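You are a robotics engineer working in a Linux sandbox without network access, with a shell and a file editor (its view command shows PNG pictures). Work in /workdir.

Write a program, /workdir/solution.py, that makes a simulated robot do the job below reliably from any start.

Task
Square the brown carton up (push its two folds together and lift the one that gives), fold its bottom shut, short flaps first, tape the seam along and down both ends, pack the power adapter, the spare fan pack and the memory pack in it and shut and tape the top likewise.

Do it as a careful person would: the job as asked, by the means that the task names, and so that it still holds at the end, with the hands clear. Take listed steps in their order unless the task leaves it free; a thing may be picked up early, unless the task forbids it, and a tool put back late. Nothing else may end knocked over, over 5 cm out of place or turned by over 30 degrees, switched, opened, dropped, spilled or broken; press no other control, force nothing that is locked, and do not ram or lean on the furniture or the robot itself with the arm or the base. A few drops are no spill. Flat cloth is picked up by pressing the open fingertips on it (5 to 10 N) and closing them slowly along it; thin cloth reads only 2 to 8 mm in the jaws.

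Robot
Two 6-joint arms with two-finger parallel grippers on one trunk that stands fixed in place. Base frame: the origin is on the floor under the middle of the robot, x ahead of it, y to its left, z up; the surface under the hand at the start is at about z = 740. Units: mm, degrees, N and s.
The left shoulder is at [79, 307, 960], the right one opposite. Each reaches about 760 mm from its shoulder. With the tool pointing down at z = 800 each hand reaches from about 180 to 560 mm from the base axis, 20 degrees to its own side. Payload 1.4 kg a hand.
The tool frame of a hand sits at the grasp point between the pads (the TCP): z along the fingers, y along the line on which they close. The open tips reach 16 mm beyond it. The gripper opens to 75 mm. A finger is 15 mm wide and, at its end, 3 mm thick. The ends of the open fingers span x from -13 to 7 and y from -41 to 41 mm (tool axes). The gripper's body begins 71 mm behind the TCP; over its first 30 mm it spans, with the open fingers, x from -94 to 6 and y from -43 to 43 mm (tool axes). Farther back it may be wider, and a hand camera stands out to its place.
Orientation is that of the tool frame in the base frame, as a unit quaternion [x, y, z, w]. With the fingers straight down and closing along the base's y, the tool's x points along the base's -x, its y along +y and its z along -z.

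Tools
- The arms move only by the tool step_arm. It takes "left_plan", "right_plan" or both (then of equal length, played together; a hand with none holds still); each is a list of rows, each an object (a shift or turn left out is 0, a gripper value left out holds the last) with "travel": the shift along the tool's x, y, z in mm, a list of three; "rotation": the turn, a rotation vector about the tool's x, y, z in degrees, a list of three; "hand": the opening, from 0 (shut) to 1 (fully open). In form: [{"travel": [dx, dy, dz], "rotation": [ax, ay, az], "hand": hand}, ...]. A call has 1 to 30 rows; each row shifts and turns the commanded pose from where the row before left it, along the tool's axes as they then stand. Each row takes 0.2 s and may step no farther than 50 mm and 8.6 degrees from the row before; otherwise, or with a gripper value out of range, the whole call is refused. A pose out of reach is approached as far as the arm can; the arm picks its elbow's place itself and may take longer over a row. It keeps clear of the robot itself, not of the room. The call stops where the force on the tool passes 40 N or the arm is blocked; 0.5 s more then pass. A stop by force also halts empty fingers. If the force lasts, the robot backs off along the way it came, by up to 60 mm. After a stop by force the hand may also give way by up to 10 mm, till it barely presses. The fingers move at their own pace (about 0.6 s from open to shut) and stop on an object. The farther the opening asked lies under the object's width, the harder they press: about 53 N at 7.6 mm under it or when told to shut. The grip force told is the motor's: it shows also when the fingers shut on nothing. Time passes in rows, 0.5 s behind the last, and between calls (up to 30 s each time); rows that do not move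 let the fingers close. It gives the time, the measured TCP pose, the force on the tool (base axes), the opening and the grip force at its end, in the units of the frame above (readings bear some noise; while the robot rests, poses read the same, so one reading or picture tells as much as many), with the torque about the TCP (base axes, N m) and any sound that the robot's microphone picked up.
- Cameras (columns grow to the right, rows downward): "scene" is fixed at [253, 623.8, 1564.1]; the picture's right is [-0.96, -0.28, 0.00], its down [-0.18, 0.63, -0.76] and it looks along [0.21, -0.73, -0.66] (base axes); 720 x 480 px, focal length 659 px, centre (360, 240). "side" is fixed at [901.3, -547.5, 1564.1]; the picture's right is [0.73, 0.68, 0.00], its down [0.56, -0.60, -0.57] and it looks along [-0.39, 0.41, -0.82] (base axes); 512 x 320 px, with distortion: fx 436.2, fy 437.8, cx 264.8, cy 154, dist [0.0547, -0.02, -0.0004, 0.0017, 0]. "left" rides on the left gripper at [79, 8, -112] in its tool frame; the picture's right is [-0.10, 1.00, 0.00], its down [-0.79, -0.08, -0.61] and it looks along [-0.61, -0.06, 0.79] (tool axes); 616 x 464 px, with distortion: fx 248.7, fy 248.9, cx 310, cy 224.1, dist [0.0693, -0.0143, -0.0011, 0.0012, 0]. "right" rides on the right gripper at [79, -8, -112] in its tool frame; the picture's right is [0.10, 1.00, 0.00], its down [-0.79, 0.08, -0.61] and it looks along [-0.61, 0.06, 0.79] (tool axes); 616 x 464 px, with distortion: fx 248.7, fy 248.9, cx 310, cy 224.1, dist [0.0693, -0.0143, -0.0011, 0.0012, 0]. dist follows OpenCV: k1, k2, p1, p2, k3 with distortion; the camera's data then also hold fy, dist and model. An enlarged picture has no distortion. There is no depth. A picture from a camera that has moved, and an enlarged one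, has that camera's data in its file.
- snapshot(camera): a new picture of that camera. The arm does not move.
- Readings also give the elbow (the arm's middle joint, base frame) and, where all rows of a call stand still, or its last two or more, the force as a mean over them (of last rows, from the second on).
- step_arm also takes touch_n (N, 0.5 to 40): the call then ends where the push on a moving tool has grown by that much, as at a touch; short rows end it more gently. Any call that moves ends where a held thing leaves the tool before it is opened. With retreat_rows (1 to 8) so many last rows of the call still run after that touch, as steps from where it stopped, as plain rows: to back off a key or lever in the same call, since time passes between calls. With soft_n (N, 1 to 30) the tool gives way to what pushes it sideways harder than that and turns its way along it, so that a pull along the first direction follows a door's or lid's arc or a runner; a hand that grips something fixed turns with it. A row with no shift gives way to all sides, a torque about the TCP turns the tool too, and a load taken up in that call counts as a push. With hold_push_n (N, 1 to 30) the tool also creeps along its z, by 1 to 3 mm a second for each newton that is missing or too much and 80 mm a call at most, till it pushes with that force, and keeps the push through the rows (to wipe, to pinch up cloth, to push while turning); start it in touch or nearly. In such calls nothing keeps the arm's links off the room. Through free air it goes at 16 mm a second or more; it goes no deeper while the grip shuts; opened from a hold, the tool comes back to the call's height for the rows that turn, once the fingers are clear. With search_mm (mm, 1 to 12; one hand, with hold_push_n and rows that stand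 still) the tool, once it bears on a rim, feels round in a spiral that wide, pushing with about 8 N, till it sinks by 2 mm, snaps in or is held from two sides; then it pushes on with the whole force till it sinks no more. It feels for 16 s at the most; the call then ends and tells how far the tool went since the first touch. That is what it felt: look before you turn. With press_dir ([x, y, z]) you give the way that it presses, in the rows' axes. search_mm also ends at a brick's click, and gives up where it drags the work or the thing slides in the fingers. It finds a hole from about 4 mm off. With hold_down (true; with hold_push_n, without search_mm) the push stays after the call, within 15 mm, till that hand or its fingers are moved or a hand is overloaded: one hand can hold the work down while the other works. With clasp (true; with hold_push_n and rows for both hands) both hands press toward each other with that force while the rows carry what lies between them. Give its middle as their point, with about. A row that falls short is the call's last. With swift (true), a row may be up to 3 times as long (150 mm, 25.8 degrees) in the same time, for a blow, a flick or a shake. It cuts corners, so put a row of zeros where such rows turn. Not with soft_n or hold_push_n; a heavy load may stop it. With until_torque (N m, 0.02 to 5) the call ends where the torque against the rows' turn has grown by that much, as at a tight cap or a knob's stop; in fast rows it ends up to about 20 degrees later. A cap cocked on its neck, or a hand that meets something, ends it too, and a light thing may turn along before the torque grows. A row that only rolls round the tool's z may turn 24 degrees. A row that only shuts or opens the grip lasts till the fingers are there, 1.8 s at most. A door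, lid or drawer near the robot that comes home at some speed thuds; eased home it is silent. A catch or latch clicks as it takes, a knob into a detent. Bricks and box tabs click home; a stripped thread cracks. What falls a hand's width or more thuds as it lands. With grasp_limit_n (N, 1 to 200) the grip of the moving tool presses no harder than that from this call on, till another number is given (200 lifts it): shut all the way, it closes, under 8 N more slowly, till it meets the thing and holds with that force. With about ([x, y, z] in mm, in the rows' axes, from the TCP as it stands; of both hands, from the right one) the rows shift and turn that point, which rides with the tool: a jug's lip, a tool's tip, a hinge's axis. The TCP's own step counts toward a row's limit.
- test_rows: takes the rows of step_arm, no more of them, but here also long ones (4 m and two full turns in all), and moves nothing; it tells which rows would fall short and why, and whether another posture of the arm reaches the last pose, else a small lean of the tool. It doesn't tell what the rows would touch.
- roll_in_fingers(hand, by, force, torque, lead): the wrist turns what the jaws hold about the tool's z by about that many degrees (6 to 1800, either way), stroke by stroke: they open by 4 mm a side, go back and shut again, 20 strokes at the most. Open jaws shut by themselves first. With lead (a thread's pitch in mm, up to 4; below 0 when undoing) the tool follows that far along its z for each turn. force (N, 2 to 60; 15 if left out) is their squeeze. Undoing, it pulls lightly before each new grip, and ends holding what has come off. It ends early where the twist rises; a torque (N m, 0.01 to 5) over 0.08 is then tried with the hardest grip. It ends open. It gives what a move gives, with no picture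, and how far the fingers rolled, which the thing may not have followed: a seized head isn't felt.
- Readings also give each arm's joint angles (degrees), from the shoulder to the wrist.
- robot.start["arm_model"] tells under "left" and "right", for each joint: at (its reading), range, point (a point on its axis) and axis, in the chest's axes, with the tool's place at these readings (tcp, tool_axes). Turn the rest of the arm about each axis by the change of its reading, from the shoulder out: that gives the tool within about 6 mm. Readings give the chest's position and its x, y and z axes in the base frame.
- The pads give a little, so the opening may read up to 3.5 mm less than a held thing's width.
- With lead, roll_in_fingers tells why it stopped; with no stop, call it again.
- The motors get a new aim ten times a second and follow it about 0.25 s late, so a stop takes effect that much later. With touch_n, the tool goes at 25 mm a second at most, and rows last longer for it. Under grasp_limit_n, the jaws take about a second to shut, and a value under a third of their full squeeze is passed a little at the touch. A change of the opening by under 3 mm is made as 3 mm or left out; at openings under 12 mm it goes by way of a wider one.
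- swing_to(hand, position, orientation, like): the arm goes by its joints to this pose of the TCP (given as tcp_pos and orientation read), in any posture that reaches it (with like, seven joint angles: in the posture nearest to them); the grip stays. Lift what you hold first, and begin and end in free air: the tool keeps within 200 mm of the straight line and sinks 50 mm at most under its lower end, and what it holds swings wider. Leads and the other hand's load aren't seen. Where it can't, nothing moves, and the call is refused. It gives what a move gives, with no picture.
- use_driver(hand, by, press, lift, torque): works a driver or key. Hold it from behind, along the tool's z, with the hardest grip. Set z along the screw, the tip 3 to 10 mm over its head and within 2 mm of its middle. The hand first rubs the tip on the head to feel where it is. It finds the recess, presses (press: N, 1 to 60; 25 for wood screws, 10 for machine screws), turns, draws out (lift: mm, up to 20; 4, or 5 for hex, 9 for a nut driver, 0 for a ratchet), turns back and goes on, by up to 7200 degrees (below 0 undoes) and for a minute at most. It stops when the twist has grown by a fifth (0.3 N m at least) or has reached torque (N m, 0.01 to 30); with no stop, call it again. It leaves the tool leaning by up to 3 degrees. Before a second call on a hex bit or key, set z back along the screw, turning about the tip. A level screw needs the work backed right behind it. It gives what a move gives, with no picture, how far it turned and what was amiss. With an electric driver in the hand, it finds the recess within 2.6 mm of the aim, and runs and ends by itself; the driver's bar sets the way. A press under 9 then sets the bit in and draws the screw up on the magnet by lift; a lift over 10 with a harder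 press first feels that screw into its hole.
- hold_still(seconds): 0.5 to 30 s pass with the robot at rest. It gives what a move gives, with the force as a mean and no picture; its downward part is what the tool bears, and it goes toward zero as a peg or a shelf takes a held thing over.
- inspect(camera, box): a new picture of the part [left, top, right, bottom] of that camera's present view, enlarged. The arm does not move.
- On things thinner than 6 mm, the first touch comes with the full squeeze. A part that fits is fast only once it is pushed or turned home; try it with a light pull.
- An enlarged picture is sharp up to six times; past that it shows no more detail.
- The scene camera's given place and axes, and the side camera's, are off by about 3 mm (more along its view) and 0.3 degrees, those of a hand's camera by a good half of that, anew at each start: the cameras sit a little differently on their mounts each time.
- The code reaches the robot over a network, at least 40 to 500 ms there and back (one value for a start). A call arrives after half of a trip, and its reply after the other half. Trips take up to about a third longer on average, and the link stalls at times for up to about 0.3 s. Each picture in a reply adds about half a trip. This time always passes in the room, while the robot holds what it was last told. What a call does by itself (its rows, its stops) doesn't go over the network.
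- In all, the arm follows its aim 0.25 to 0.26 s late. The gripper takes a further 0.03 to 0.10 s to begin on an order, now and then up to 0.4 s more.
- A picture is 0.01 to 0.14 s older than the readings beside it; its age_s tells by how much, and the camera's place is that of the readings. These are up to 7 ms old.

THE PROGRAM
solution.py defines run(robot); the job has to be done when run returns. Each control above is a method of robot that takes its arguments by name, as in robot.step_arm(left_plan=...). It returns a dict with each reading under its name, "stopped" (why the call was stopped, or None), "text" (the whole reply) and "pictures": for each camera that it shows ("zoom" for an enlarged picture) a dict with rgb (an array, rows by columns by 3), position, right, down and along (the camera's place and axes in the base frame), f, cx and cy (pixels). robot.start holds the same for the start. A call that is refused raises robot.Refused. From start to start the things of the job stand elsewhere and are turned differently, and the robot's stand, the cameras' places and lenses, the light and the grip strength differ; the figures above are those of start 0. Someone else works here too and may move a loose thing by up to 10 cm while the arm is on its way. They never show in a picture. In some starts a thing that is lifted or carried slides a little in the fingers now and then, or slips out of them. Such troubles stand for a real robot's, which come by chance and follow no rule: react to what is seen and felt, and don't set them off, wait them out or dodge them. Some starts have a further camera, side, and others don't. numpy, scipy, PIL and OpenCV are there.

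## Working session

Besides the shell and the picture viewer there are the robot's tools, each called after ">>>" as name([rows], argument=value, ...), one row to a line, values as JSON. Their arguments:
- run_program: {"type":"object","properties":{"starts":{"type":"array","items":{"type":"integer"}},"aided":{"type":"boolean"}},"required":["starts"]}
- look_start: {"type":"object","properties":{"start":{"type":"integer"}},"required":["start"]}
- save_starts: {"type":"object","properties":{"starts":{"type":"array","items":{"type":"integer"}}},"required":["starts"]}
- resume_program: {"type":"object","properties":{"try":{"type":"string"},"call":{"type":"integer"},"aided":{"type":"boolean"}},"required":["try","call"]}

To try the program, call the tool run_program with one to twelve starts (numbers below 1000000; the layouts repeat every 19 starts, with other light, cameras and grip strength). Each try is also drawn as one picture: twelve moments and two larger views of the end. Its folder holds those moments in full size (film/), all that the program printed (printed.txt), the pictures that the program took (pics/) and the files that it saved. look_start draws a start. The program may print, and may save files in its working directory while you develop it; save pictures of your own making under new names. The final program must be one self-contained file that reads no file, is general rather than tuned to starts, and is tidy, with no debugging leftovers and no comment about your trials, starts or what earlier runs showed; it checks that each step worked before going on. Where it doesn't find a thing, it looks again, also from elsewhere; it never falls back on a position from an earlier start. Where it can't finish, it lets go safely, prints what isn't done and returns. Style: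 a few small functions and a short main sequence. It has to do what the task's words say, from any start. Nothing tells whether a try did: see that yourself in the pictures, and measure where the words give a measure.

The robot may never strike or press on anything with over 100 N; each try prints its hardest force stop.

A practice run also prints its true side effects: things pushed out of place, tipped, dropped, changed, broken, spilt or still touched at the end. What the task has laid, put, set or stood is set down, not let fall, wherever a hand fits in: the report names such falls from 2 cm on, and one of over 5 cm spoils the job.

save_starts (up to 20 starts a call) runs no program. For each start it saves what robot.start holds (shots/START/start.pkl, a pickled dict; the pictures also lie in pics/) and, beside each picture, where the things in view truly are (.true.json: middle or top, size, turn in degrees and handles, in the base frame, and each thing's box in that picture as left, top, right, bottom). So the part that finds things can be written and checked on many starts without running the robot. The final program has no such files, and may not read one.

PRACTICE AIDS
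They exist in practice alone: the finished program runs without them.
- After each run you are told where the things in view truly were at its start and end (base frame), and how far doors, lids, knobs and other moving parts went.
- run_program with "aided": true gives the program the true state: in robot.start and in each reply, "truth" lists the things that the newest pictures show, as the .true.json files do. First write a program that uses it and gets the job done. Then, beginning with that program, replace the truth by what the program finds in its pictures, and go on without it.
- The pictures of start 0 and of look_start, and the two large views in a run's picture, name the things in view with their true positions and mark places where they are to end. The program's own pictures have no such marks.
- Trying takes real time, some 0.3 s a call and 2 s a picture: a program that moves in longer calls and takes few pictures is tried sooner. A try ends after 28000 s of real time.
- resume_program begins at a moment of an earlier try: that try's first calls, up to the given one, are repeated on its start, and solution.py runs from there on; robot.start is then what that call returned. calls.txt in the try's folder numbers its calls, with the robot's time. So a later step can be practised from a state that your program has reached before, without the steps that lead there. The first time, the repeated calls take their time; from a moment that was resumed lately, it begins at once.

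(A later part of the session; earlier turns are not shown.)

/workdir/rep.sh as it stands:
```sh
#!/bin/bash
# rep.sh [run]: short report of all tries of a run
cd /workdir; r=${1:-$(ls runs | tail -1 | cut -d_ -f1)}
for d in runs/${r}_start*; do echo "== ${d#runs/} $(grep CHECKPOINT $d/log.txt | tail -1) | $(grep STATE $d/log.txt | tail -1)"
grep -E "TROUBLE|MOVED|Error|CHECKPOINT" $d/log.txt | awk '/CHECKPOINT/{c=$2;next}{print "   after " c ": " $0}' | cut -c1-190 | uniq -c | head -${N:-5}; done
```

>>> run_program(starts=[105,111,107,108,109,110,112,113], aided=true)

```text
start 105: the program ran to its end; ended at 1145 s after 513 calls; force stops 0; side effects: none; picture: runs/096_start105/film.png
truly, at the start (base frame, mm): brown carton middle [430.0, -205.0, 750.0], turned -90.0 degrees; power adapter middle [500.0, -30.0, 763.0], turned -175.0 degrees; brown carton inside top [390.0, -205.0, 826.0], turned -90.0 degrees; spare fan pack middle [318.0, -42.0, 761.0], turned -43.0 degrees; memory pack middle [596.0, 96.0, 758.0], turned -84.0 degrees; brown carton front bottom flap middle [346.0, -205.0, 750.0], turned to 0.0 degrees (shut 90.0, open 0.0); brown carton left bottom flap middle [350.0, -170.0, 756.0], turned to 0.0 degrees (shut 90.0, open 0.0); brown carton back bottom flap middle [346.0, -355.0, 759.0], turned to 0.0 degrees (shut 90.0, open 0.0); brown carton left wall middle [430.0, -170.0, 756.0], turned to 2.0 degrees (shut 90.0, open 0.0); brown carton right bottom flap middle [350.0, -390.0, 752.0], turned to -0.0 degrees (shut 90.0, open 0.0); brown carton back wall middle [430.0, -355.0, 759.0], turned to 178.0 degrees (shut 90.0, open 0.0); grey work board middle [460.0, -280.0, 744.0], turned -90.0 degrees; brown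 carton right wall middle [430.0, -390.0, 752.0], turned to 2.0 degrees (shut 90.0, open 0.0); brown carton left top flap middle [510.0, -170.0, 756.0], turned to 0.0 degrees (shut 90.0, open 0.0); brown carton front top flap middle [514.0, -205.0, 750.0], turned to 0.0 degrees (shut 90.0, open 0.0); brown carton back top flap middle [514.0, -355.0, 759.0], turned to 0.0 degrees (shut 90.0, open 0.0)
truly, at the end (base frame, mm): brown carton middle [478.0, -66.0, 795.0], turned -47.0 degrees; power adapter middle [419.0, -179.0, 770.0], turned -135.0 degrees; brown carton inside top [422.0, -119.0, 756.0], turned -47.0 degrees; spare fan pack middle [488.0, -140.0, 768.0], turned 43.0 degrees; memory pack middle [472.0, -143.0, 791.0], turned -138.0 degrees; brown carton back wall middle [366.0, -172.0, 795.0], turned to 90.3 degrees (shut 90.0, open 0.0); brown carton back top flap middle [394.0, -146.0, 841.0], turned to 90.3 degrees (shut 90.0, open 0.0); grey work board middle [461.0, -281.0, 744.0], turned -90.0 degrees; brown carton right top flap middle [472.0, -173.0, 837.0], turned to 90.0 degrees (shut 90.0, open 0.0); red tape gun middle [452.0, -589.0, 777.0], turned 5.0 degrees; brown carton right wall middle [498.0, -201.0, 795.0], turned to 89.7 degrees (shut 90.0, open 0.0); brown carton back bottom flap middle [394.0, -146.0, 750.0], turned to 90.0 degrees (shut 90.0, open 0.0); brown carton right bottom flap middle [472.0, -173.0, 753.0], turned to 89.7 degrees (shut 90.0, open 0.0); brown carton left top flap middle [372.0, -65.0, 836.0], turned to 91.9 degrees (shut 90.0, open 0.0); brown carton front top flap middle [450.0, -93.0, 841.0], turned to 90.3 degrees (shut 90.0, open 0.0); brown carton left wall middle [345.0, -37.0, 795.0], turned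 to 89.7 degrees (shut 90.0, open 0.0)
truly, parts that move: brown carton front bottom flap turns from 90 (shut) to 0 (open) degrees: 0 at the start, 0 to 90.4 on the way, 90 at the end; brown carton left bottom flap turns from 90 (shut) to 0 (open) degrees: 0 at the start, 0 to 171.3 on the way, 89.7 at the end; brown carton back bottom flap turns from 90 (shut) to 0 (open) degrees: 0 at the start, -12.2 to 90.3 on the way, 90 at the end; brown carton left wall turns from 90 (shut) to 0 (open) degrees: 2 at the start, 2 to 135 on the way, 89.7 at the end; brown carton right bottom flap turns from 90 (shut) to 0 (open) degrees: -0 at the start, -0 to 100.3 on the way, 89.7 at the end; brown carton back wall turns from 90 (shut) to 0 (open) degrees: 178 at the start, 45 to 178 on the way, 90.3 at the end; brown carton right wall turns from 90 (shut) to 0 (open) degrees: 2 at the start, 2 to 135 on the way, 89.7 at the end; brown carton left top flap turns from 90 (shut) to 0 (open) degrees: 0 at the start, 0 to 170.3 on the way, 91.9 at the end

start 111: the program ran to its end; ended at 972 s after 484 calls; force stops 0; side effects: none; picture: runs/096_start111/film.png
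truly, at the start (base frame, mm): brown carton middle [529.0, -128.0, 750.0], turned -95.0 degrees; power adapter middle [643.0, 33.0, 763.0], turned -86.0 degrees; brown carton inside top [490.0, -125.0, 826.0], turned -95.0 degrees; spare fan pack middle [667.0, 137.0, 761.0], turned 150.0 degrees; memory pack middle [549.0, 171.0, 758.0], turned -50.0 degrees; brown carton back bottom flap middle [432.0, -270.0, 759.0], turned to 0.0 degrees (shut 90.0, open 0.0); brown carton front bottom flap middle [445.0, -121.0, 750.0], turned to 0.0 degrees (shut 90.0, open 0.0); brown carton right bottom flap middle [432.0, -305.0, 752.0], turned to -0.0 degrees (shut 90.0, open 0.0); brown carton left bottom flap middle [453.0, -86.0, 756.0], turned to 0.0 degrees (shut 90.0, open 0.0); brown carton back wall middle [515.0, -278.0, 759.0], turned to 178.0 degrees (shut 90.0, open 0.0); brown carton right wall middle [512.0, -313.0, 752.0], turned to 2.0 degrees (shut 90.0, open 0.0); brown carton left wall middle [532.0, -93.0, 756.0], turned to 2.0 degrees (shut 90.0, open 0.0); grey work board middle [554.0, -230.0, 744.0], turned -89.0 degrees; brown carton back top flap middle [599.0, -285.0, 759.0], turned to 0.0 degrees (shut 90.0, open 0.0); brown carton front top flap middle [612.0, -136.0, 750.0], turned to 0.0 degrees (shut 90.0, open 0.0); brown carton right top flap middle [592.0, -320.0, 752.0], turned to -0.0 degrees (shut 90.0, open 0.0)
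truly, at the end (base frame, mm): brown carton middle [697.0, -25.0, 795.0], turned -73.0 degrees; power adapter middle [433.0, 156.0, 763.0], turned -170.0 degrees; brown carton inside top [623.0, -47.0, 756.0], turned -73.0 degrees; spare fan pack middle [630.0, 187.0, 761.0], turned 95.0 degrees; memory pack middle [529.0, 168.0, 758.0], turned 14.0 degrees; red tape gun middle [539.0, -543.0, 777.0], turned 37.0 degrees; grey work board middle [554.0, -231.0, 744.0], turned -89.0 degrees; brown carton back top flap middle [551.0, -74.0, 879.0], turned to -0.2 degrees (shut 90.0, open 0.0)
truly, parts that move: brown carton back bottom flap turns from 90 (shut) to 0 (open) degrees: 0 at the start, -12.9 to 90.3 on the way, 90.2 at the end; brown carton front bottom flap turns from 90 (shut) to 0 (open) degrees: 0 at the start, -1.4 to 90.4 on the way, 90.2 at the end; brown carton right bottom flap turns from 90 (shut) to 0 (open) degrees: -0 at the start, -0 to 101.7 on the way, 89.8 at the end; brown carton left bottom flap turns from 90 (shut) to 0 (open) degrees: 0 at the start, 0 to 172 on the way, 90.3 at the end; brown carton back wall turns from 90 (shut) to 0 (open) degrees: 178 at the start, 45 to 178 on the way, 92.1 at the end; brown carton right wall turns from 90 (shut) to 0 (open) degrees: 2 at the start, 2 to 135 on the way, 87.9 at the end; brown carton left wall turns from 90 (shut) to 0 (open) degrees: 2 at the start, 2 to 135 on the way, 87.9 at the end; brown carton back top flap turns from 90 (shut) to 0 (open) degrees: 0 at the start, -0.3 to 2.4 on the way, -0.2 at the end
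Trouble: the flap is not gripped.
Trouble: the flap is not gripped.
Trouble: the flap is not gripped.
Trouble: the carton is not found.
Trouble: the flap is not gripped.
Trouble: the flap is not gripped.
Trouble: the flap is not gripped.

start 107: the program ran to its end; ended at 1239 s after 566 calls; force stops 0; side effects: none; picture: runs/096_start107/film.png
truly, at the start (base frame, mm): brown carton middle [420.0, -173.0, 750.0], turned -90.0 degrees; power adapter middle [542.0, 14.0, 763.0], turned -87.0 degrees; brown carton inside top [380.0, -173.0, 826.0], turned -90.0 degrees; spare fan pack middle [433.0, 142.0, 761.0], turned 56.0 degrees; memory pack middle [590.0, 101.0, 758.0], turned -62.0 degrees; brown carton left bottom flap middle [340.0, -138.0, 756.0], turned to 0.0 degrees (shut 90.0, open 0.0); brown carton front bottom flap middle [336.0, -173.0, 750.0], turned to 0.0 degrees (shut 90.0, open 0.0); brown carton left wall middle [420.0, -138.0, 756.0], turned to 2.0 degrees (shut 90.0, open 0.0); brown carton back bottom flap middle [335.0, -323.0, 759.0], turned to 0.0 degrees (shut 90.0, open 0.0); grey work board middle [449.0, -248.0, 744.0], turned -90.0 degrees; brown carton back wall middle [419.0, -323.0, 759.0], turned to 178.0 degrees (shut 90.0, open 0.0); brown carton right bottom flap middle [339.0, -358.0, 752.0], turned to -0.0 degrees (shut 90.0, open 0.0); brown carton left top flap middle [500.0, -138.0, 756.0], turned to 0.0 degrees (shut 90.0, open 0.0); brown carton front top flap middle [503.0, -173.0, 750.0], turned to 0.0 degrees (shut 90.0, open 0.0); brown carton right wall middle [419.0, -358.0, 752.0], turned to 2.0 degrees (shut 90.0, open 0.0); brown carton back top flap middle [503.0, -323.0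, 759.0], turned to 0.0 degrees (shut 90.0, open 0.0)
truly, at the end (base frame, mm): brown carton middle [491.0, -79.0, 795.0], turned -48.0 degrees; power adapter middle [436.0, -198.0, 770.0], turned -137.0 degrees; brown carton inside top [434.0, -130.0, 756.0], turned -48.0 degrees; spare fan pack middle [500.0, -154.0, 768.0], turned 42.0 degrees; memory pack middle [488.0, -159.0, 791.0], turned -138.0 degrees; brown carton back wall middle [380.0, -186.0, 795.0], turned to 92.4 degrees (shut 90.0, open 0.0); brown carton back top flap middle [409.0, -161.0, 841.0], turned to 90.3 degrees (shut 90.0, open 0.0); red tape gun middle [441.0, -554.0, 777.0], turned 6.0 degrees; brown carton right top flap middle [484.0, -189.0, 837.0], turned to 90.0 degrees (shut 90.0, open 0.0); grey work board middle [450.0, -249.0, 744.0], turned -90.0 degrees; brown carton right wall middle [510.0, -216.0, 795.0], turned to 87.6 degrees (shut 90.0, open 0.0); brown carton back bottom flap middle [409.0, -161.0, 750.0], turned to 90.0 degrees (shut 90.0, open 0.0); brown carton left top flap middle [387.0, -77.0, 834.0], turned to 94.9 degrees (shut 90.0, open 0.0); brown carton front top flap middle [462.0, -105.0, 841.0], turned to 90.3 degrees (shut 90.0, open 0.0); brown carton left wall middle [361.0, -50.0, 795.0], turned to 87.6 degrees (shut 90.0, open 0.0); brown carton left bottom flap middle [387.0, -77.0, 756.0], turned to 94.3 degrees (shut 90.0, open 0.0)
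truly, parts that move: brown carton left bottom flap turns from 90 (shut) to 0 (open) degrees: 0 at the start, 0 to 172 on the way, 94.3 at the end; brown carton front bottom flap turns from 90 (shut) to 0 (open) degrees: 0 at the start, -1.5 to 90.5 on the way, 90 at the end; brown carton left wall turns from 90 (shut) to 0 (open) degrees: 2 at the start, 2 to 135 on the way, 87.6 at the end; brown carton back bottom flap turns from 90 (shut) to 0 (open) degrees: 0 at the start, -12.8 to 90.3 on the way, 90 at the end; brown carton back wall turns from 90 (shut) to 0 (open) degrees: 178 at the start, 45 to 178 on the way, 92.4 at the end; brown carton right bottom flap turns from 90 (shut) to 0 (open) degrees: -0 at the start, -0 to 95.8 on the way, 89.7 at the end; brown carton left top flap turns from 90 (shut) to 0 (open) degrees: 0 at the start, 0 to 171.3 on the way, 94.9 at the end; brown carton front top flap turns from 90 (shut) to 0 (open) degrees: 0 at the start, -9.1 to 90.3 on the way, 90.3 at the end
Trouble: a long flap does not go down.

start 108: the program ran to its end; ended at 1094 s after 511 calls; force stops 0; side effects: none; picture: runs/096_start108/film.png
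truly, at the start (base frame, mm): brown carton middle [468.0, -108.0, 750.0], turned -90.0 degrees; power adapter middle [545.0, 80.0, 763.0], turned 82.0 degrees; brown carton inside top [428.0, -108.0, 826.0], turned -90.0 degrees; spare fan pack middle [398.0, 91.0, 761.0], turned -164.0 degrees; memory pack middle [461.0, 189.0, 758.0], turned 108.0 degrees; brown carton front bottom flap middle [384.0, -108.0, 750.0], turned to 0.0 degrees (shut 90.0, open 0.0); brown carton left bottom flap middle [388.0, -73.0, 756.0], turned to 0.0 degrees (shut 90.0, open 0.0); brown carton back bottom flap middle [384.0, -258.0, 759.0], turned to 0.0 degrees (shut 90.0, open 0.0); brown carton left wall middle [468.0, -73.0, 756.0], turned to 2.0 degrees (shut 90.0, open 0.0); brown carton right bottom flap middle [387.0, -293.0, 752.0], turned to -0.0 degrees (shut 90.0, open 0.0); brown carton back wall middle [467.0, -258.0, 759.0], turned to 178.0 degrees (shut 90.0, open 0.0); grey work board middle [498.0, -183.0, 744.0], turned -90.0 degrees; brown carton right wall middle [467.0, -293.0, 752.0], turned to 2.0 degrees (shut 90.0, open 0.0); brown carton left top flap middle [548.0, -73.0, 756.0], turned to 0.0 degrees (shut 90.0, open 0.0); brown carton front top flap middle [552.0, -108.0, 750.0], turned to 0.0 degrees (shut 90.0, open 0.0); brown carton back top flap middle [551.0, -258.0, 759.0], turned to 0.0 degrees (shut 90.0, open 0.0)
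truly, at the end (base frame, mm): brown carton middle [484.0, -63.0, 795.0], turned -48.0 degrees; power adapter middle [424.0, -173.0, 770.0], turned 43.0 degrees; brown carton inside top [427.0, -115.0, 756.0], turned -48.0 degrees; spare fan pack middle [494.0, -138.0, 768.0], turned -138.0 degrees; memory pack middle [481.0, -144.0, 791.0], turned 42.0 degrees; brown carton back wall middle [372.0, -168.0, 795.0], turned to 91.2 degrees (shut 90.0, open 0.0); brown carton back top flap middle [401.0, -143.0, 841.0], turned to 90.3 degrees (shut 90.0, open 0.0); red tape gun middle [491.0, -494.0, 777.0], turned 5.0 degrees; brown carton right top flap middle [477.0, -171.0, 837.0], turned to 90.0 degrees (shut 90.0, open 0.0); brown carton right wall middle [503.0, -199.0, 795.0], turned to 88.8 degrees (shut 90.0, open 0.0); brown carton back bottom flap middle [401.0, -143.0, 750.0], turned to 90.0 degrees (shut 90.0, open 0.0); brown carton right bottom flap middle [477.0, -171.0, 753.0], turned to 89.7 degrees (shut 90.0, open 0.0); brown carton front top flap middle [456.0, -89.0, 841.0], turned to 90.3 degrees (shut 90.0, open 0.0); brown carton left top flap middle [379.0, -60.0, 834.0], turned to 94.2 degrees (shut 90.0, open 0.0); grey work board middle [498.0, -184.0, 744.0], turned -90.0 degrees; brown carton left wall middle [353.0, -33.0, 795.0], turned to 88.8 degrees (shut 90.0, open 0.0)
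truly, parts that move: brown carton front bottom flap turns from 90 (shut) to 0 (open) degrees: 0 at the start, -2.4 to 90.5 on the way, 90 at the end; brown carton left bottom flap turns from 90 (shut) to 0 (open) degrees: 0 at the start, 0 to 172 on the way, 91.8 at the end; brown carton back bottom flap turns from 90 (shut) to 0 (open) degrees: 0 at the start, -11.6 to 90.3 on the way, 90 at the end; brown carton left wall turns from 90 (shut) to 0 (open) degrees: 2 at the start, 2 to 135 on the way, 88.8 at the end; brown carton right bottom flap turns from 90 (shut) to 0 (open) degrees: -0 at the start, -0 to 97.7 on the way, 89.7 at the end; brown carton back wall turns from 90 (shut) to 0 (open) degrees: 178 at the start, 45 to 178 on the way, 91.2 at the end; brown carton right wall turns from 90 (shut) to 0 (open) degrees: 2 at the start, 2 to 135 on the way, 88.8 at the end; brown carton left top flap turns from 90 (shut) to 0 (open) degrees: 0 at the start, 0 to 172 on the way, 94.2 at the end

start 109: the program ran to its end; ended at 1115 s after 507 calls; force stops 0; side effects: none; picture: runs/096_start109/film.png
truly, at the start (base frame, mm): brown carton middle [480.0, -155.0, 750.0], turned -90.0 degrees; power adapter middle [550.0, 10.0, 763.0], turned 119.0 degrees; brown carton inside top [440.0, -155.0, 826.0], turned -90.0 degrees; spare fan pack middle [359.0, 22.0, 761.0], turned 127.0 degrees; memory pack middle [514.0, 159.0, 758.0], turned -58.0 degrees; brown carton front bottom flap middle [396.0, -155.0, 750.0], turned to 0.0 degrees (shut 90.0, open 0.0); brown carton left bottom flap middle [400.0, -120.0, 756.0], turned to 0.0 degrees (shut 90.0, open 0.0); brown carton back bottom flap middle [396.0, -305.0, 759.0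], turned to 0.0 degrees (shut 90.0, open 0.0); brown carton left wall middle [480.0, -120.0, 756.0], turned to 2.0 degrees (shut 90.0, open 0.0); brown carton back wall middle [480.0, -305.0, 759.0], turned to 178.0 degrees (shut 90.0, open 0.0); grey work board middle [510.0, -230.0, 744.0], turned -90.0 degrees; brown carton left top flap middle [560.0, -120.0, 756.0], turned to 0.0 degrees (shut 90.0, open 0.0); brown carton front top flap middle [564.0, -155.0, 750.0], turned to 0.0 degrees (shut 90.0, open 0.0); brown carton back top flap middle [564.0, -305.0, 759.0], turned to 0.0 degrees (shut 90.0, open 0.0); red tape gun middle [506.0, -538.0, 777.0], turned 6.0 degrees
truly, at the end (base frame, mm): brown carton middle [498.0, -57.0, 795.0], turned -48.0 degrees; power adapter middle [433.0, -161.0, 770.0], turned 41.0 degrees; brown carton inside top [440.0, -107.0, 756.0], turned -48.0 degrees; spare fan pack middle [511.0, -131.0, 768.0], turned 40.0 degrees; memory pack middle [496.0, -133.0, 791.0], turned -138.0 degrees; brown carton back wall middle [387.0, -163.0, 795.0], turned to 92.5 degrees (shut 90.0, open 0.0); brown carton back top flap middle [416.0, -138.0, 841.0], turned to 90.3 degrees (shut 90.0, open 0.0); brown carton right top flap middle [490.0, -166.0, 837.0], turned to 90.0 degrees (shut 90.0, open 0.0); red tape gun middle [508.0, -546.0, 777.0], turned 5.0 degrees; brown carton right wall middle [517.0, -194.0, 795.0], turned to 87.5 degrees (shut 90.0, open 0.0); grey work board middle [511.0, -231.0, 744.0], turned -90.0 degrees; brown carton back bottom flap middle [416.0, -138.0, 750.0], turned to 90.0 degrees (shut 90.0, open 0.0); brown carton left top flap middle [394.0, -54.0, 834.0], turned to 95.3 degrees (shut 90.0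, open 0.0); brown carton front top flap middle [469.0, -82.0, 841.0], turned to 90.3 degrees (shut 90.0, open 0.0); brown carton left wall middle [368.0, -26.0, 795.0], turned to 87.5 degrees (shut 90.0, open 0.0); brown carton left bottom flap middle [395.0, -54.0, 755.0], turned to 91.5 degrees (shut 90.0, open 0.0)
truly, parts that move: brown carton front bottom flap turns from 90 (shut) to 0 (open) degrees: 0 at the start, -1.5 to 90.4 on the way, 90 at the end; brown carton left bottom flap turns from 90 (shut) to 0 (open) degrees: 0 at the start, 0 to 172 on the way, 91.5 at the end; brown carton back bottom flap turns from 90 (shut) to 0 (open) degrees: 0 at the start, -11.1 to 90.3 on the way, 90 at the end; brown carton left wall turns from 90 (shut) to 0 (open) degrees: 2 at the start, 2 to 135 on the way, 87.5 at the end; brown carton back wall turns from 90 (shut) to 0 (open) degrees: 178 at the start, 45 to 178 on the way, 92.5 at the end; brown carton left top flap turns from 90 (shut) to 0 (open) degrees: 0 at the start, 0 to 172 on the way, 95.3 at the end; brown carton front top flap turns from 90 (shut) to 0 (open) degrees: 0 at the start, -10.9 to 90.3 on the way, 90.3 at the end; brown carton back top flap turns from 90 (shut) to 0 (open) degrees: 0 at the start, -0.4 to 90.5 on the way, 90.3 at the end

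start 110: the program ran to its end; ended at 1047 s after 472 calls; force stops 0; side effects: none; picture: runs/096_start110/film.png
truly, at the start (base frame, mm): brown carton middle [375.0, -129.0, 750.0], turned -90.0 degrees; power adapter middle [526.0, 106.0, 763.0], turned -71.0 degrees; brown carton inside top [335.0, -129.0, 826.0], turned -90.0 degrees; spare fan pack middle [302.0, 67.0, 761.0], turned -155.0 degrees; memory pack middle [420.0, 240.0, 757.0], turned -104.0 degrees; brown carton back wall middle [375.0, -279.0, 759.0], turned to 178.0 degrees (shut 90.0, open 0.0); grey work board middle [405.0, -204.0, 744.0], turned -90.0 degrees; brown carton back bottom flap middle [292.0, -279.0, 759.0], turned to 0.0 degrees (shut 90.0, open 0.0); brown carton right wall middle [375.0, -314.0, 752.0], turned to 2.0 degrees (shut 90.0, open 0.0); brown carton back top flap middle [459.0, -278.0, 759.0], turned to 0.0 degrees (shut 90.0, open 0.0); brown carton right bottom flap middle [296.0, -314.0, 752.0], turned to -0.0 degrees (shut 90.0, open 0.0); brown carton right top flap middle [455.0, -313.0, 752.0], turned to -0.0 degrees (shut 90.0, open 0.0); brown carton left wall middle [375.0, -94.0, 756.0], turned to 2.0 degrees (shut 90.0, open 0.0); brown carton front bottom flap middle [291.0, -129.0, 750.0], turned to 0.0 degrees (shut 90.0, open 0.0); brown carton front top flap middle [459.0, -128.0, 750.0], turned to 0.0 degrees (shut 90.0, open 0.0); brown carton left bottom flap middle [295.0, -94.0, 756.0], turned to 0.0 degrees (shut 90.0, open 0.0)
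truly, at the end (base frame, mm): brown carton middle [485.0, -72.0, 795.0], turned -48.0 degrees; power adapter middle [423.0, -189.0, 770.0], turned -135.0 degrees; brown carton inside top [427.0, -123.0, 756.0], turned -48.0 degrees; spare fan pack middle [492.0, -148.0, 768.0], turned -138.0 degrees; memory pack middle [478.0, -149.0, 791.0], turned -138.0 degrees; red tape gun middle [400.0, -513.0, 777.0], turned 6.0 degrees; brown carton back wall middle [374.0, -178.0, 795.0], turned to 92.4 degrees (shut 90.0, open 0.0); brown carton back top flap middle [402.0, -153.0, 841.0], turned to 90.3 degrees (shut 90.0, open 0.0); brown carton right top flap middle [477.0, -181.0, 837.0], turned to 90.0 degrees (shut 90.0, open 0.0); grey work board middle [406.0, -204.0, 744.0], turned -90.0 degrees; brown carton right wall middle [503.0, -209.0, 795.0], turned to 87.6 degrees (shut 90.0, open 0.0); brown carton back bottom flap middle [402.0, -153.0, 750.0], turned to 90.0 degrees (shut 90.0, open 0.0); brown carton front top flap middle [456.0, -97.0, 841.0], turned to 90.3 degrees (shut 90.0, open 0.0); brown carton left top flap middle [381.0, -69.0, 834.0], turned to 95.4 degrees (shut 90.0, open 0.0); brown carton left wall middle [355.0, -41.0, 795.0], turned to 87.6 degrees (shut 90.0, open 0.0); brown carton left bottom flap middle [381.0, -69.0, 753.0], turned to 89.7 degrees (shut 90.0, open 0.0)
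truly, parts that move: brown carton back wall turns from 90 (shut) to 0 (open) degrees: 178 at the start, 45 to 178 on the way, 92.4 at the end; brown carton back bottom flap turns from 90 (shut) to 0 (open) degrees: 0 at the start, -12.7 to 90.3 on the way, 90 at the end; brown carton right wall turns from 90 (shut) to 0 (open) degrees: 2 at the start, 2 to 135 on the way, 87.6 at the end; brown carton back top flap turns from 90 (shut) to 0 (open) degrees: 0 at the start, 0 to 90.5 on the way, 90.3 at the end; brown carton right bottom flap turns from 90 (shut) to 0 (open) degrees: -0 at the start, -0 to 97.1 on the way, 89.7 at the end; brown carton right top flap turns from 90 (shut) to 0 (open) degrees: -0 at the start, -0 to 96.8 on the way, 90 at the end; brown carton left wall turns from 90 (shut) to 0 (open) degrees: 2 at the start, 2 to 135 on the way, 87.6 at the end; brown carton front bottom flap turns from 90 (shut) to 0 (open) degrees: 0 at the start, -0.5 to 90.3 on the way, 90 at the end

start 112: the program ran to its end; ended at 1110 s after 481 calls; force stops 0; side effects: none; picture: runs/096_start112/film.png
truly, at the start (base frame, mm): brown carton middle [380.0, -155.0, 750.0], turned -90.0 degrees; power adapter middle [521.0, 80.0, 763.0], turned 72.0 degrees; brown carton inside top [340.0, -155.0, 826.0], turned -90.0 degrees; spare fan pack middle [333.0, 8.0, 761.0], turned -106.0 degrees; memory pack middle [347.0, 149.0, 758.0], turned 93.0 degrees; brown carton front bottom flap middle [296.0, -155.0, 750.0], turned to 0.0 degrees (shut 90.0, open 0.0); brown carton left bottom flap middle [300.0, -120.0, 756.0], turned to 0.0 degrees (shut 90.0, open 0.0); brown carton back bottom flap middle [296.0, -305.0, 759.0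], turned to 0.0 degrees (shut 90.0, open 0.0); brown carton back wall middle [380.0, -305.0, 759.0], turned to 178.0 degrees (shut 90.0, open 0.0); brown carton left wall middle [380.0, -120.0, 756.0], turned to 2.0 degrees (shut 90.0, open 0.0); grey work board middle [410.0, -230.0, 744.0], turned -90.0 degrees; brown carton front top flap middle [464.0, -155.0, 750.0], turned to 0.0 degrees (shut 90.0, open 0.0); brown carton left top flap middle [460.0, -120.0, 756.0], turned to 0.0 degrees (shut 90.0, open 0.0); brown carton back top flap middle [464.0, -305.0, 759.0], turned to 0.0 degrees (shut 90.0, open 0.0); red tape gun middle [406.0, -538.0, 777.0], turned 6.0 degrees; carton leaflet middle [750.0, -181.0, 873.0], turned -84.0 degrees
truly, at the end (base frame, mm): brown carton middle [472.0, -64.0, 795.0], turned -47.0 degrees; power adapter middle [418.0, -185.0, 770.0], turned 42.0 degrees; brown carton inside top [416.0, -117.0, 756.0], turned -47.0 degrees; spare fan pack middle [483.0, -144.0, 768.0], turned -138.0 degrees; memory pack middle [471.0, -148.0, 791.0], turned 42.0 degrees; red tape gun middle [402.0, -539.0, 777.0], turned 5.0 degrees; brown carton back wall middle [363.0, -172.0, 795.0], turned to 91.5 degrees (shut 90.0, open 0.0); brown carton back top flap middle [391.0, -146.0, 841.0], turned to 90.2 degrees (shut 90.0, open 0.0); grey work board middle [411.0, -231.0, 744.0], turned -90.0 degrees; brown carton right top flap middle [467.0, -173.0, 837.0], turned to 90.0 degrees (shut 90.0, open 0.0); brown carton right wall middle [494.0, -200.0, 795.0], turned to 88.5 degrees (shut 90.0, open 0.0); brown carton back bottom flap middle [391.0, -146.0, 750.0], turned to 90.0 degrees (shut 90.0, open 0.0); brown carton front top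 flap middle [445.0, -91.0, 841.0], turned to 90.3 degrees (shut 90.0, open 0.0); brown carton left top flap middle [368.0, -64.0, 834.0], turned to 95.2 degrees (shut 90.0, open 0.0); brown carton left wall middle [341.0, -37.0, 795.0], turned to 88.5 degrees (shut 90.0, open 0.0); brown carton left bottom flap middle [368.0, -64.0, 755.0], turned to 92.2 degrees (shut 90.0, open 0.0)
truly, parts that move: brown carton front bottom flap turns from 90 (shut) to 0 (open) degrees: 0 at the start, -1.1 to 90.5 on the way, 90 at the end; brown carton left bottom flap turns from 90 (shut) to 0 (open) degrees: 0 at the start, 0 to 172 on the way, 92.2 at the end; brown carton back bottom flap turns from 90 (shut) to 0 (open) degrees: 0 at the start, -13.7 to 90.3 on the way, 90 at the end; brown carton back wall turns from 90 (shut) to 0 (open) degrees: 178 at the start, 45 to 178 on the way, 91.5 at the end; brown carton left wall turns from 90 (shut) to 0 (open) degrees: 2 at the start, 2 to 135 on the way, 88.5 at the end; brown carton front top flap turns from 90 (shut) to 0 (open) degrees: 0 at the start, -9.3 to 90.3 on the way, 90.3 at the end; brown carton left top flap turns from 90 (shut) to 0 (open) degrees: 0 at the start, 0 to 172 on the way, 95.2 at the end; brown carton back top flap turns from 90 (shut) to 0 (open) degrees: 0 at the start, 0 to 90.5 on the way, 90.2 at the end

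start 113: the program ran to its end; ended at 1053 s after 484 calls; force stops 0; side effects: none; picture: runs/096_start113/film.png
truly, at the start (base frame, mm): brown carton middle [430.0, -105.0, 750.0], turned -90.0 degrees; power adapter middle [605.0, 129.0, 763.0], turned -88.0 degrees; brown carton inside top [390.0, -105.0, 826.0], turned -90.0 degrees; spare fan pack middle [354.0, 84.0, 761.0], turned -59.0 degrees; memory pack middle [545.0, 238.0, 758.0], turned -17.0 degrees; brown carton front bottom flap middle [346.0, -105.0, 750.0], turned to 0.0 degrees (shut 90.0, open 0.0); brown carton back bottom flap middle [346.0, -255.0, 759.0], turned to 0.0 degrees (shut 90.0, open 0.0); brown carton left bottom flap middle [350.0, -70.0, 756.0], turned to 0.0 degrees (shut 90.0, open 0.0); brown carton right bottom flap middle [350.0, -290.0, 752.0], turned to -0.0 degrees (shut 90.0, open 0.0); brown carton back wall middle [430.0, -255.0, 759.0], turned to 178.0 degrees (shut 90.0, open 0.0); brown carton left wall middle [430.0, -70.0, 756.0], turned to 2.0 degrees (shut 90.0, open 0.0); grey work board middle [460.0, -180.0, 744.0], turned -90.0 degrees; brown carton right wall middle [430.0, -290.0, 752.0], turned to 2.0 degrees (shut 90.0, open 0.0); brown carton front top flap middle [514.0, -105.0, 750.0], turned to 0.0 degrees (shut 90.0, open 0.0); brown carton left top flap middle [510.0, -70.0, 756.0], turned to 0.0 degrees (shut 90.0, open 0.0); brown carton back top flap middle [514.0, -255.0, 759.0], turned to 0.0 degrees (shut 90.0, open 0.0)
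truly, at the end (base frame, mm): brown carton middle [479.0, -66.0, 795.0], turned -48.0 degrees; power adapter middle [418.0, -181.0, 770.0], turned -135.0 degrees; brown carton inside top [423.0, -118.0, 756.0], turned -48.0 degrees; spare fan pack middle [490.0, -143.0, 768.0], turned -138.0 degrees; memory pack middle [477.0, -145.0, 791.0], turned -137.0 degrees; red tape gun middle [457.0, -492.0, 777.0], turned 6.0 degrees; brown carton back wall middle [370.0, -174.0, 795.0], turned to 92.4 degrees (shut 90.0, open 0.0); brown carton back top flap middle [398.0, -149.0, 841.0], turned to 90.2 degrees (shut 90.0, open 0.0); brown carton right top flap middle [473.0, -176.0, 837.0], turned to 90.0 degrees (shut 90.0, open 0.0); brown carton right wall middle [500.0, -203.0, 795.0], turned to 87.6 degrees (shut 90.0, open 0.0); brown carton back bottom flap middle [398.0, -149.0, 750.0], turned to 90.0 degrees (shut 90.0, open 0.0); grey work board middle [461.0, -181.0, 744.0], turned -90.0 degrees; brown carton right bottom flap middle [473.0, -176.0, 753.0], turned to 89.7 degrees (shut 90.0, open 0.0); brown carton front top flap middle [451.0, -92.0, 841.0], turned to 90.3 degrees (shut 90.0, open 0.0); brown carton left top flap middle [376.0, -65.0, 834.0], turned to 94.2 degrees (shut 90.0, open 0.0); brown carton left wall middle [349.0, -38.0, 795.0], turned to 87.6 degrees (shut 90.0, open 0.0)
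truly, parts that move: brown carton front bottom flap turns from 90 (shut) to 0 (open) degrees: 0 at the start, -2.4 to 90.4 on the way, 90 at the end; brown carton back bottom flap turns from 90 (shut) to 0 (open) degrees: 0 at the start, -13 to 90.3 on the way, 90 at the end; brown carton left bottom flap turns from 90 (shut) to 0 (open) degrees: 0 at the start, 0 to 172 on the way, 90.9 at the end; brown carton right bottom flap turns from 90 (shut) to 0 (open) degrees: -0 at the start, -0 to 97 on the way, 89.7 at the end; brown carton back wall turns from 90 (shut) to 0 (open) degrees: 178 at the start, 45 to 178 on the way, 92.4 at the end; brown carton left wall turns from 90 (shut) to 0 (open) degrees: 2 at the start, 2 to 135 on the way, 87.6 at the end; brown carton right wall turns from 90 (shut) to 0 (open) degrees: 2 at the start, 2 to 135 on the way, 87.6 at the end; brown carton front top flap turns from 90 (shut) to 0 (open) degrees: 0 at the start, -10.4 to 90.3 on the way, 90.3 at the end
```

```bash
cd /workdir; N=8 ./rep.sh
```

```text
== 096_start105 CHECKPOINT end 513 t 1144.9 | STATE err 1,-1,0,0 T 0,?,90,90,? E 1,90,90,85,89
== 096_start107 CHECKPOINT end 566 t 1238.8 | STATE err 0,-4,0,-1 T -2,95,90,90,90 E -3,90,90,91,85
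      1    after standing: TROUBLE a long flap does not go down < fold_long fold_long_flaps shut_flaps doing steps
== 096_start108 CHECKPOINT end 511 t 1094.0 | STATE err -1,0,0,0 T -1,94,90,90,90 E -2,90,90,91,91
== 096_start109 CHECKPOINT end 507 t 1115.2 | STATE err 3,-1,0,0 T -2,?,?,90,90 E -3,90,90,91,90
== 096_start110 CHECKPOINT end 472 t 1047.3 | STATE err -1,-1,0,0 T -2,95,90,90,90 E -2,90,90,89,89
== 096_start111 CHECKPOINT taped 286 t 600.5 | STATE err 3,-2,0,0 T 2,95,90,90,90 E 2,90,90,90,90
      3    after taped: TROUBLE the flap is not gripped < stand_up turn_over doing steps <module>
      1    after taped: TROUBLE the carton is not found < find look_over look_at_flaps doing steps
      3    after taped: TROUBLE the flap is not gripped < stand_up turn_over doing steps <module>
      1    after taped:     if not attempt(cell, step, *a): raise RuntimeError('gave up')
      1    after taped: RuntimeError: gave up
== 096_start112 CHECKPOINT end 481 t 1110.0 | STATE err 1,-1,0,0 T -2,95,90,90,90 E -2,92,84,84,81
== 096_start113 CHECKPOINT end 484 t 1052.8 | STATE err 0,-1,0,0 T -2,94,90,90,90 E -3,90,90,91,91
```

```bash
cd /workdir && awk '/CHECKPOINT taped/{p=1} p' runs/096_start111/log.txt | cut -c1-140 | head -60; echo; grep -B16 -A14 "TROUBLE" runs/096_start107/log.txt | cut -c1-130
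```

```text
CHECKPOINT taped 286 t 600.5
see86 left carton 0.92/144 d1.9 err 2,-3,0,0 T 2,95,90,90,90 E 2,90,90,90,90
see87 scene carton 1.00/35 d5.1 err 3,0,0,0 T 2,95,90,90,90 E 2,90,90,90,90
see88 left carton NO
see89 right carton 1.00/153 d1.5 err 1,0,0,0 T 2,95,90,90,90 E 2,90,90,90,90
[295] l 113,45,-21 F8,-1,1 r -113,47,-19 F-8,1,-1 | 515,-73,836 y110 t3 2,92,90,90,90
[296] l 145,108,-20 F0,-1,0 r -148,108,-11 F0,-1,0 | 510,-73,826 y109 t0 2,92,90,90,90
see90 left carton 0.82/102 d4.6 err 1,-2,0,0 T 2,92,90,90,90 E -2,0,0,2,1
see91 left carton 0.96/128 d2.2 err 2,-2,0,0 T 2,92,90,90,90 E -2,-1,1,1,1
see92 scene carton NO
see93 left carton 0.99/177 d6.0 err 1,1,0,0 T 2,92,90,90,90 E -2,-1,2,1,1
[306] l 2,79,-84 F1,0,-1 w60 | 510,-73,826 y109 t0 2,92,90,90,90
[307] l 3,86,-88 F1,2,0 w3 | 511,-73,829 y110 t3 2,92,90,90,90
[308] l 2,85,-90 F0,2,1 w3 | 509,-72,831 y110 t6 2,92,90,90,90
[309] l 2,-81,107 F2,1,-1 w3 | 479,-73,827 y133 t5 -2,0,0,1,-2
see94 left carton 1.00/97 d5.8 err 6,-2,20,-1 T -2,0,0,1,-2 E -2,-1,2,1,0
HOLD carton 0,-3,0 -2,0,-1
[311] l 1,-80,107 F2,1,-2 w3 | 479,-77,803 y134 t4 -2,0,0,1,-1
[312] l 1,-80,106 F1,1,2 w3 | 489,-86,797 y134 t1 -2,0,0,1,0
[313] l 1,-79,98 F-1,0,0 w40 | 489,-85,795 y134 t0 -2,0,0,1,0
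[314] l 47,-78,156 F-3,-1,0 w40 | 489,-85,795 y134 t0 -2,0,0,1,0
see95 left carton 0.86/116 d3.1 err 31,15,31,0 T -2,0,0,1,0 E 7,3,2,1,1
see96 scene carton NO
see97 left carton 0.73/121 d8.0 err 40,22,34,1 T -2,0,0,1,0 E 6,4,2,2,2
[320] l -15,70,110 F1,1,0 w60 | 506,-65,795 y131 t0 -2,0,0,1,0
[321] l -10,77,118 F-1,2,1 w12 | 512,-64,796 y133 t1 -2,0,0,1,0
[322] l -9,77,127 F1,0,0 | 514,-63,795 y134 t0 -2,0,0,1,0
[323] l -9,75,128 F1,0,0 w60 | 514,-63,795 y134 t0 -2,0,0,1,0
[324] l 35,144,111 F-3,1,-1 w60 | 514,-63,795 y134 t0 -2,0,0,1,0
TROUBLE the flap is not gripped < stand_up turn_over doing steps <module>
PRINT Trouble: the flap is not gripped.
[325] l 54,156,170 F0,-2,-3 w60 | 514,-63,795 y134 t0 -2,0,0,1,0
[326] r -88,395,262 F0,0,-1 | 514,-63,795 y134 t0 -2,0,0,1,0
see98 left carton NO
see99 left carton NO
see100 scene carton NO
see101 left carton 0.72/104 d2.9 err 33,24,33,0 T -2,0,0,1,0 E 6,4,0,2,1
see102 left carton NO
see103 scene carton NO
see104 left carton NO
see105 left carton 0.74/98 d2.7 err 32,23,33,1 T -2,0,0,1,0 E 6,4,1,2,0
see106 left carton 0.77/120 d2.6 err 34,22,32,2 T -2,0,0,1,0 E 6,4,1,2,0
see107 scene carton NO
see108 left carton 0.76/123 d7.0 err 37,23,33,1 T -2,0,0,1,0 E 6,4,1,2,0
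[352] l -12,69,111 F1,0,0 w60 | 528,-43,795 y130 t0 -2,0,0,1,0
[353] l -8,77,122 F-2,1,-2 w5 | 535,-41,795 y132 t0 -2,0,0,2,0
[354] l -8,75,126 F0,0,0 | 535,-41,795 y132 t0 -2,0,0,1,0
[355] l -9,73,139 F1,0,0 w60 | 535,-41,795 y132 t0 -2,0,0,0,0
[356] l 37,144,108 F-2,1,0 w60 | 535,-41,795 y132 t0 -2,0,0,0,0
TROUBLE the flap is not gripped < stand_up turn_over doing steps <module>
PRINT Trouble: the flap is not gripped.
[357] l 56,158,170 F-1,1,-1 w60 | 535,-41,795 y132 t0 -2,0,0,0,0
[358] r -100,421,263 F0,0,-1 | 535,-41,795 y132 t0 -2,0,0,0,0
see109 left carton 0.72/115 d2.2 err 34,24,33,1 T -2,0,0,0,0 E 6,4,-1,2,0
see110 left carton 0.70/89 d3.6 err 34,26,33,0 T -2,0,0,0,0 E 6,4,-1,2,0
see111 left carton 0.76/105 d2.5 err 35,21,33,2 T -2,0,0,0,0 E 6,4,-1,1,0
see112 scene carton NO
see113 left carton 0.79/141 d6.0 err 39,24,33,1 T -2,0,0,0,0 E 6,4,-1,1,0
[374] l -4,70,112 F1,0,0 w60 | 554,-24,795 y131 t0 -2,0,0,0,0
[375] l 2,77,122 F0,1,-1 w7 | 562,-22,795 y133 t0 -2,0,0,2,0

[113] r 90,19,0 F1,3,3 w44 | 433,-129,869 y135 t0 1,137,0,-2,-1
[114] r 108,19,-2 F-1,-1,3 w9 | 437,-133,869 y135 t0 1,172,0,-2,-1
[115] r 97,21,7 F-1,1,-1 w75 | 437,-133,869 y135 t0 1,127,0,-2,-1
[116] r 101,22,151 F0,3,-2 w75 | 437,-132,869 y135 t0 1,94,0,-2,-1
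see62 scene carton 0.98/165 d3.6 err 3,-1,-1,0 T 1,94,0,-2,-1 E 2,92,0,0,-1
see63 right carton 0.95/212 d2.1 err 3,-1,-1,0 T 1,94,0,-2,-1 E 2,92,0,-2,-2
[120] r -144,16,104 F2,5,-2 | 437,-132,869 y135 t0 1,94,0,-2,-1
[121] r -94,12,64 F-2,3,7 | 428,-121,869 y134 t0 3,94,46,-2,-1
[122] r -134,10,155 F-2,-4,2 | 417,-111,869 y134 t0 2,94,20,-2,-2
see64 left carton 0.89/190 d2.1 err 0,-3,0,-1 T 2,94,20,-2,-2 E 2,93,21,-2,-1
see65 scene carton 0.98/179 d3.1 err 3,-1,0,0 T 2,94,20,-2,-2 E 2,93,21,-1,-1
see66 right carton 0.91/221 d2.0 err 3,-1,0,0 T 2,94,20,-2,-2 E 2,93,21,-2,-1
[128] r -98,-21,111 F0,2,-2 | 417,-111,869 y134 t0 2,94,20,-2,-2
[129] r -117,-22,44 F-2,1,6 | 386,-79,869 y135 t0 3,94,21,-1,-2
[131] l 13,101,129 F2,-1,0 | 386,-79,869 y135 t0 3,94,21,-1,-2
[133] l 17,93,107 F10,4,17 | 407,-64,868 y134 t1 -2,94,23,2,-1
TROUBLE a long flap does not go down < fold_long fold_long_flaps shut_flaps doing steps
PRINT Trouble: a long flap does not go down.
[134] l 17,88,167 F2,0,-1 | 404,-53,870 y129 t2 3,94,22,1,-1
[135] r -119,0,120 F-1,0,-1 | 397,-57,869 y129 t0 3,93,20,1,-1
see67 left carton 0.87/186 d2.2 err 0,-5,0,-1 T 3,93,20,1,-1 E 2,93,22,2,-2
see68 scene carton 0.96/45 d4.8 err 2,-3,0,0 T 3,93,20,1,-1 E 2,93,22,2,-2
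see69 left carton 1.00/46 d4.7 err 2,-3,0,0 T 3,93,20,1,-1 E 2,93,22,2,-1
see70 right carton 0.99/146 d2.8 err 2,-1,-1,0 T 3,93,20,1,-1 E 3,93,21,1,-1
[150] l 111,-3,-22 F9,-1,1 r -117,-1,-20 F-6,0,0 | 421,-115,869 y133 t0 3,93,20,1,?
[151] l 146,3,33 F0,0,0 r -149,0,29 F0,1,0 | 421,-115,869 y133 t0 3,93,20,1,-1
see71 left carton 0.92/188 d2.6 err 2,-2,0,0 T 3,93,20,1,-1 E 3,93,22,2,-1
see72 scene carton 0.98/208 d2.9 err 2,-2,0,0 T 3,93,20,1,-1 E 2,93,21,2,-1
see73 right carton 0.91/174 d2.3 err 2,-1,0,0 T 3,93,20,1,-1 E 2,93,21,2,-1
[163] r 139,14,108 F1,4,-1 | 421,-115,869 y133 t0 3,93,20,1,-1
[164] r 49,15,38 F-1,-1,2 | 421,-115,869 y133 t0 3,97,20,1,-1
```

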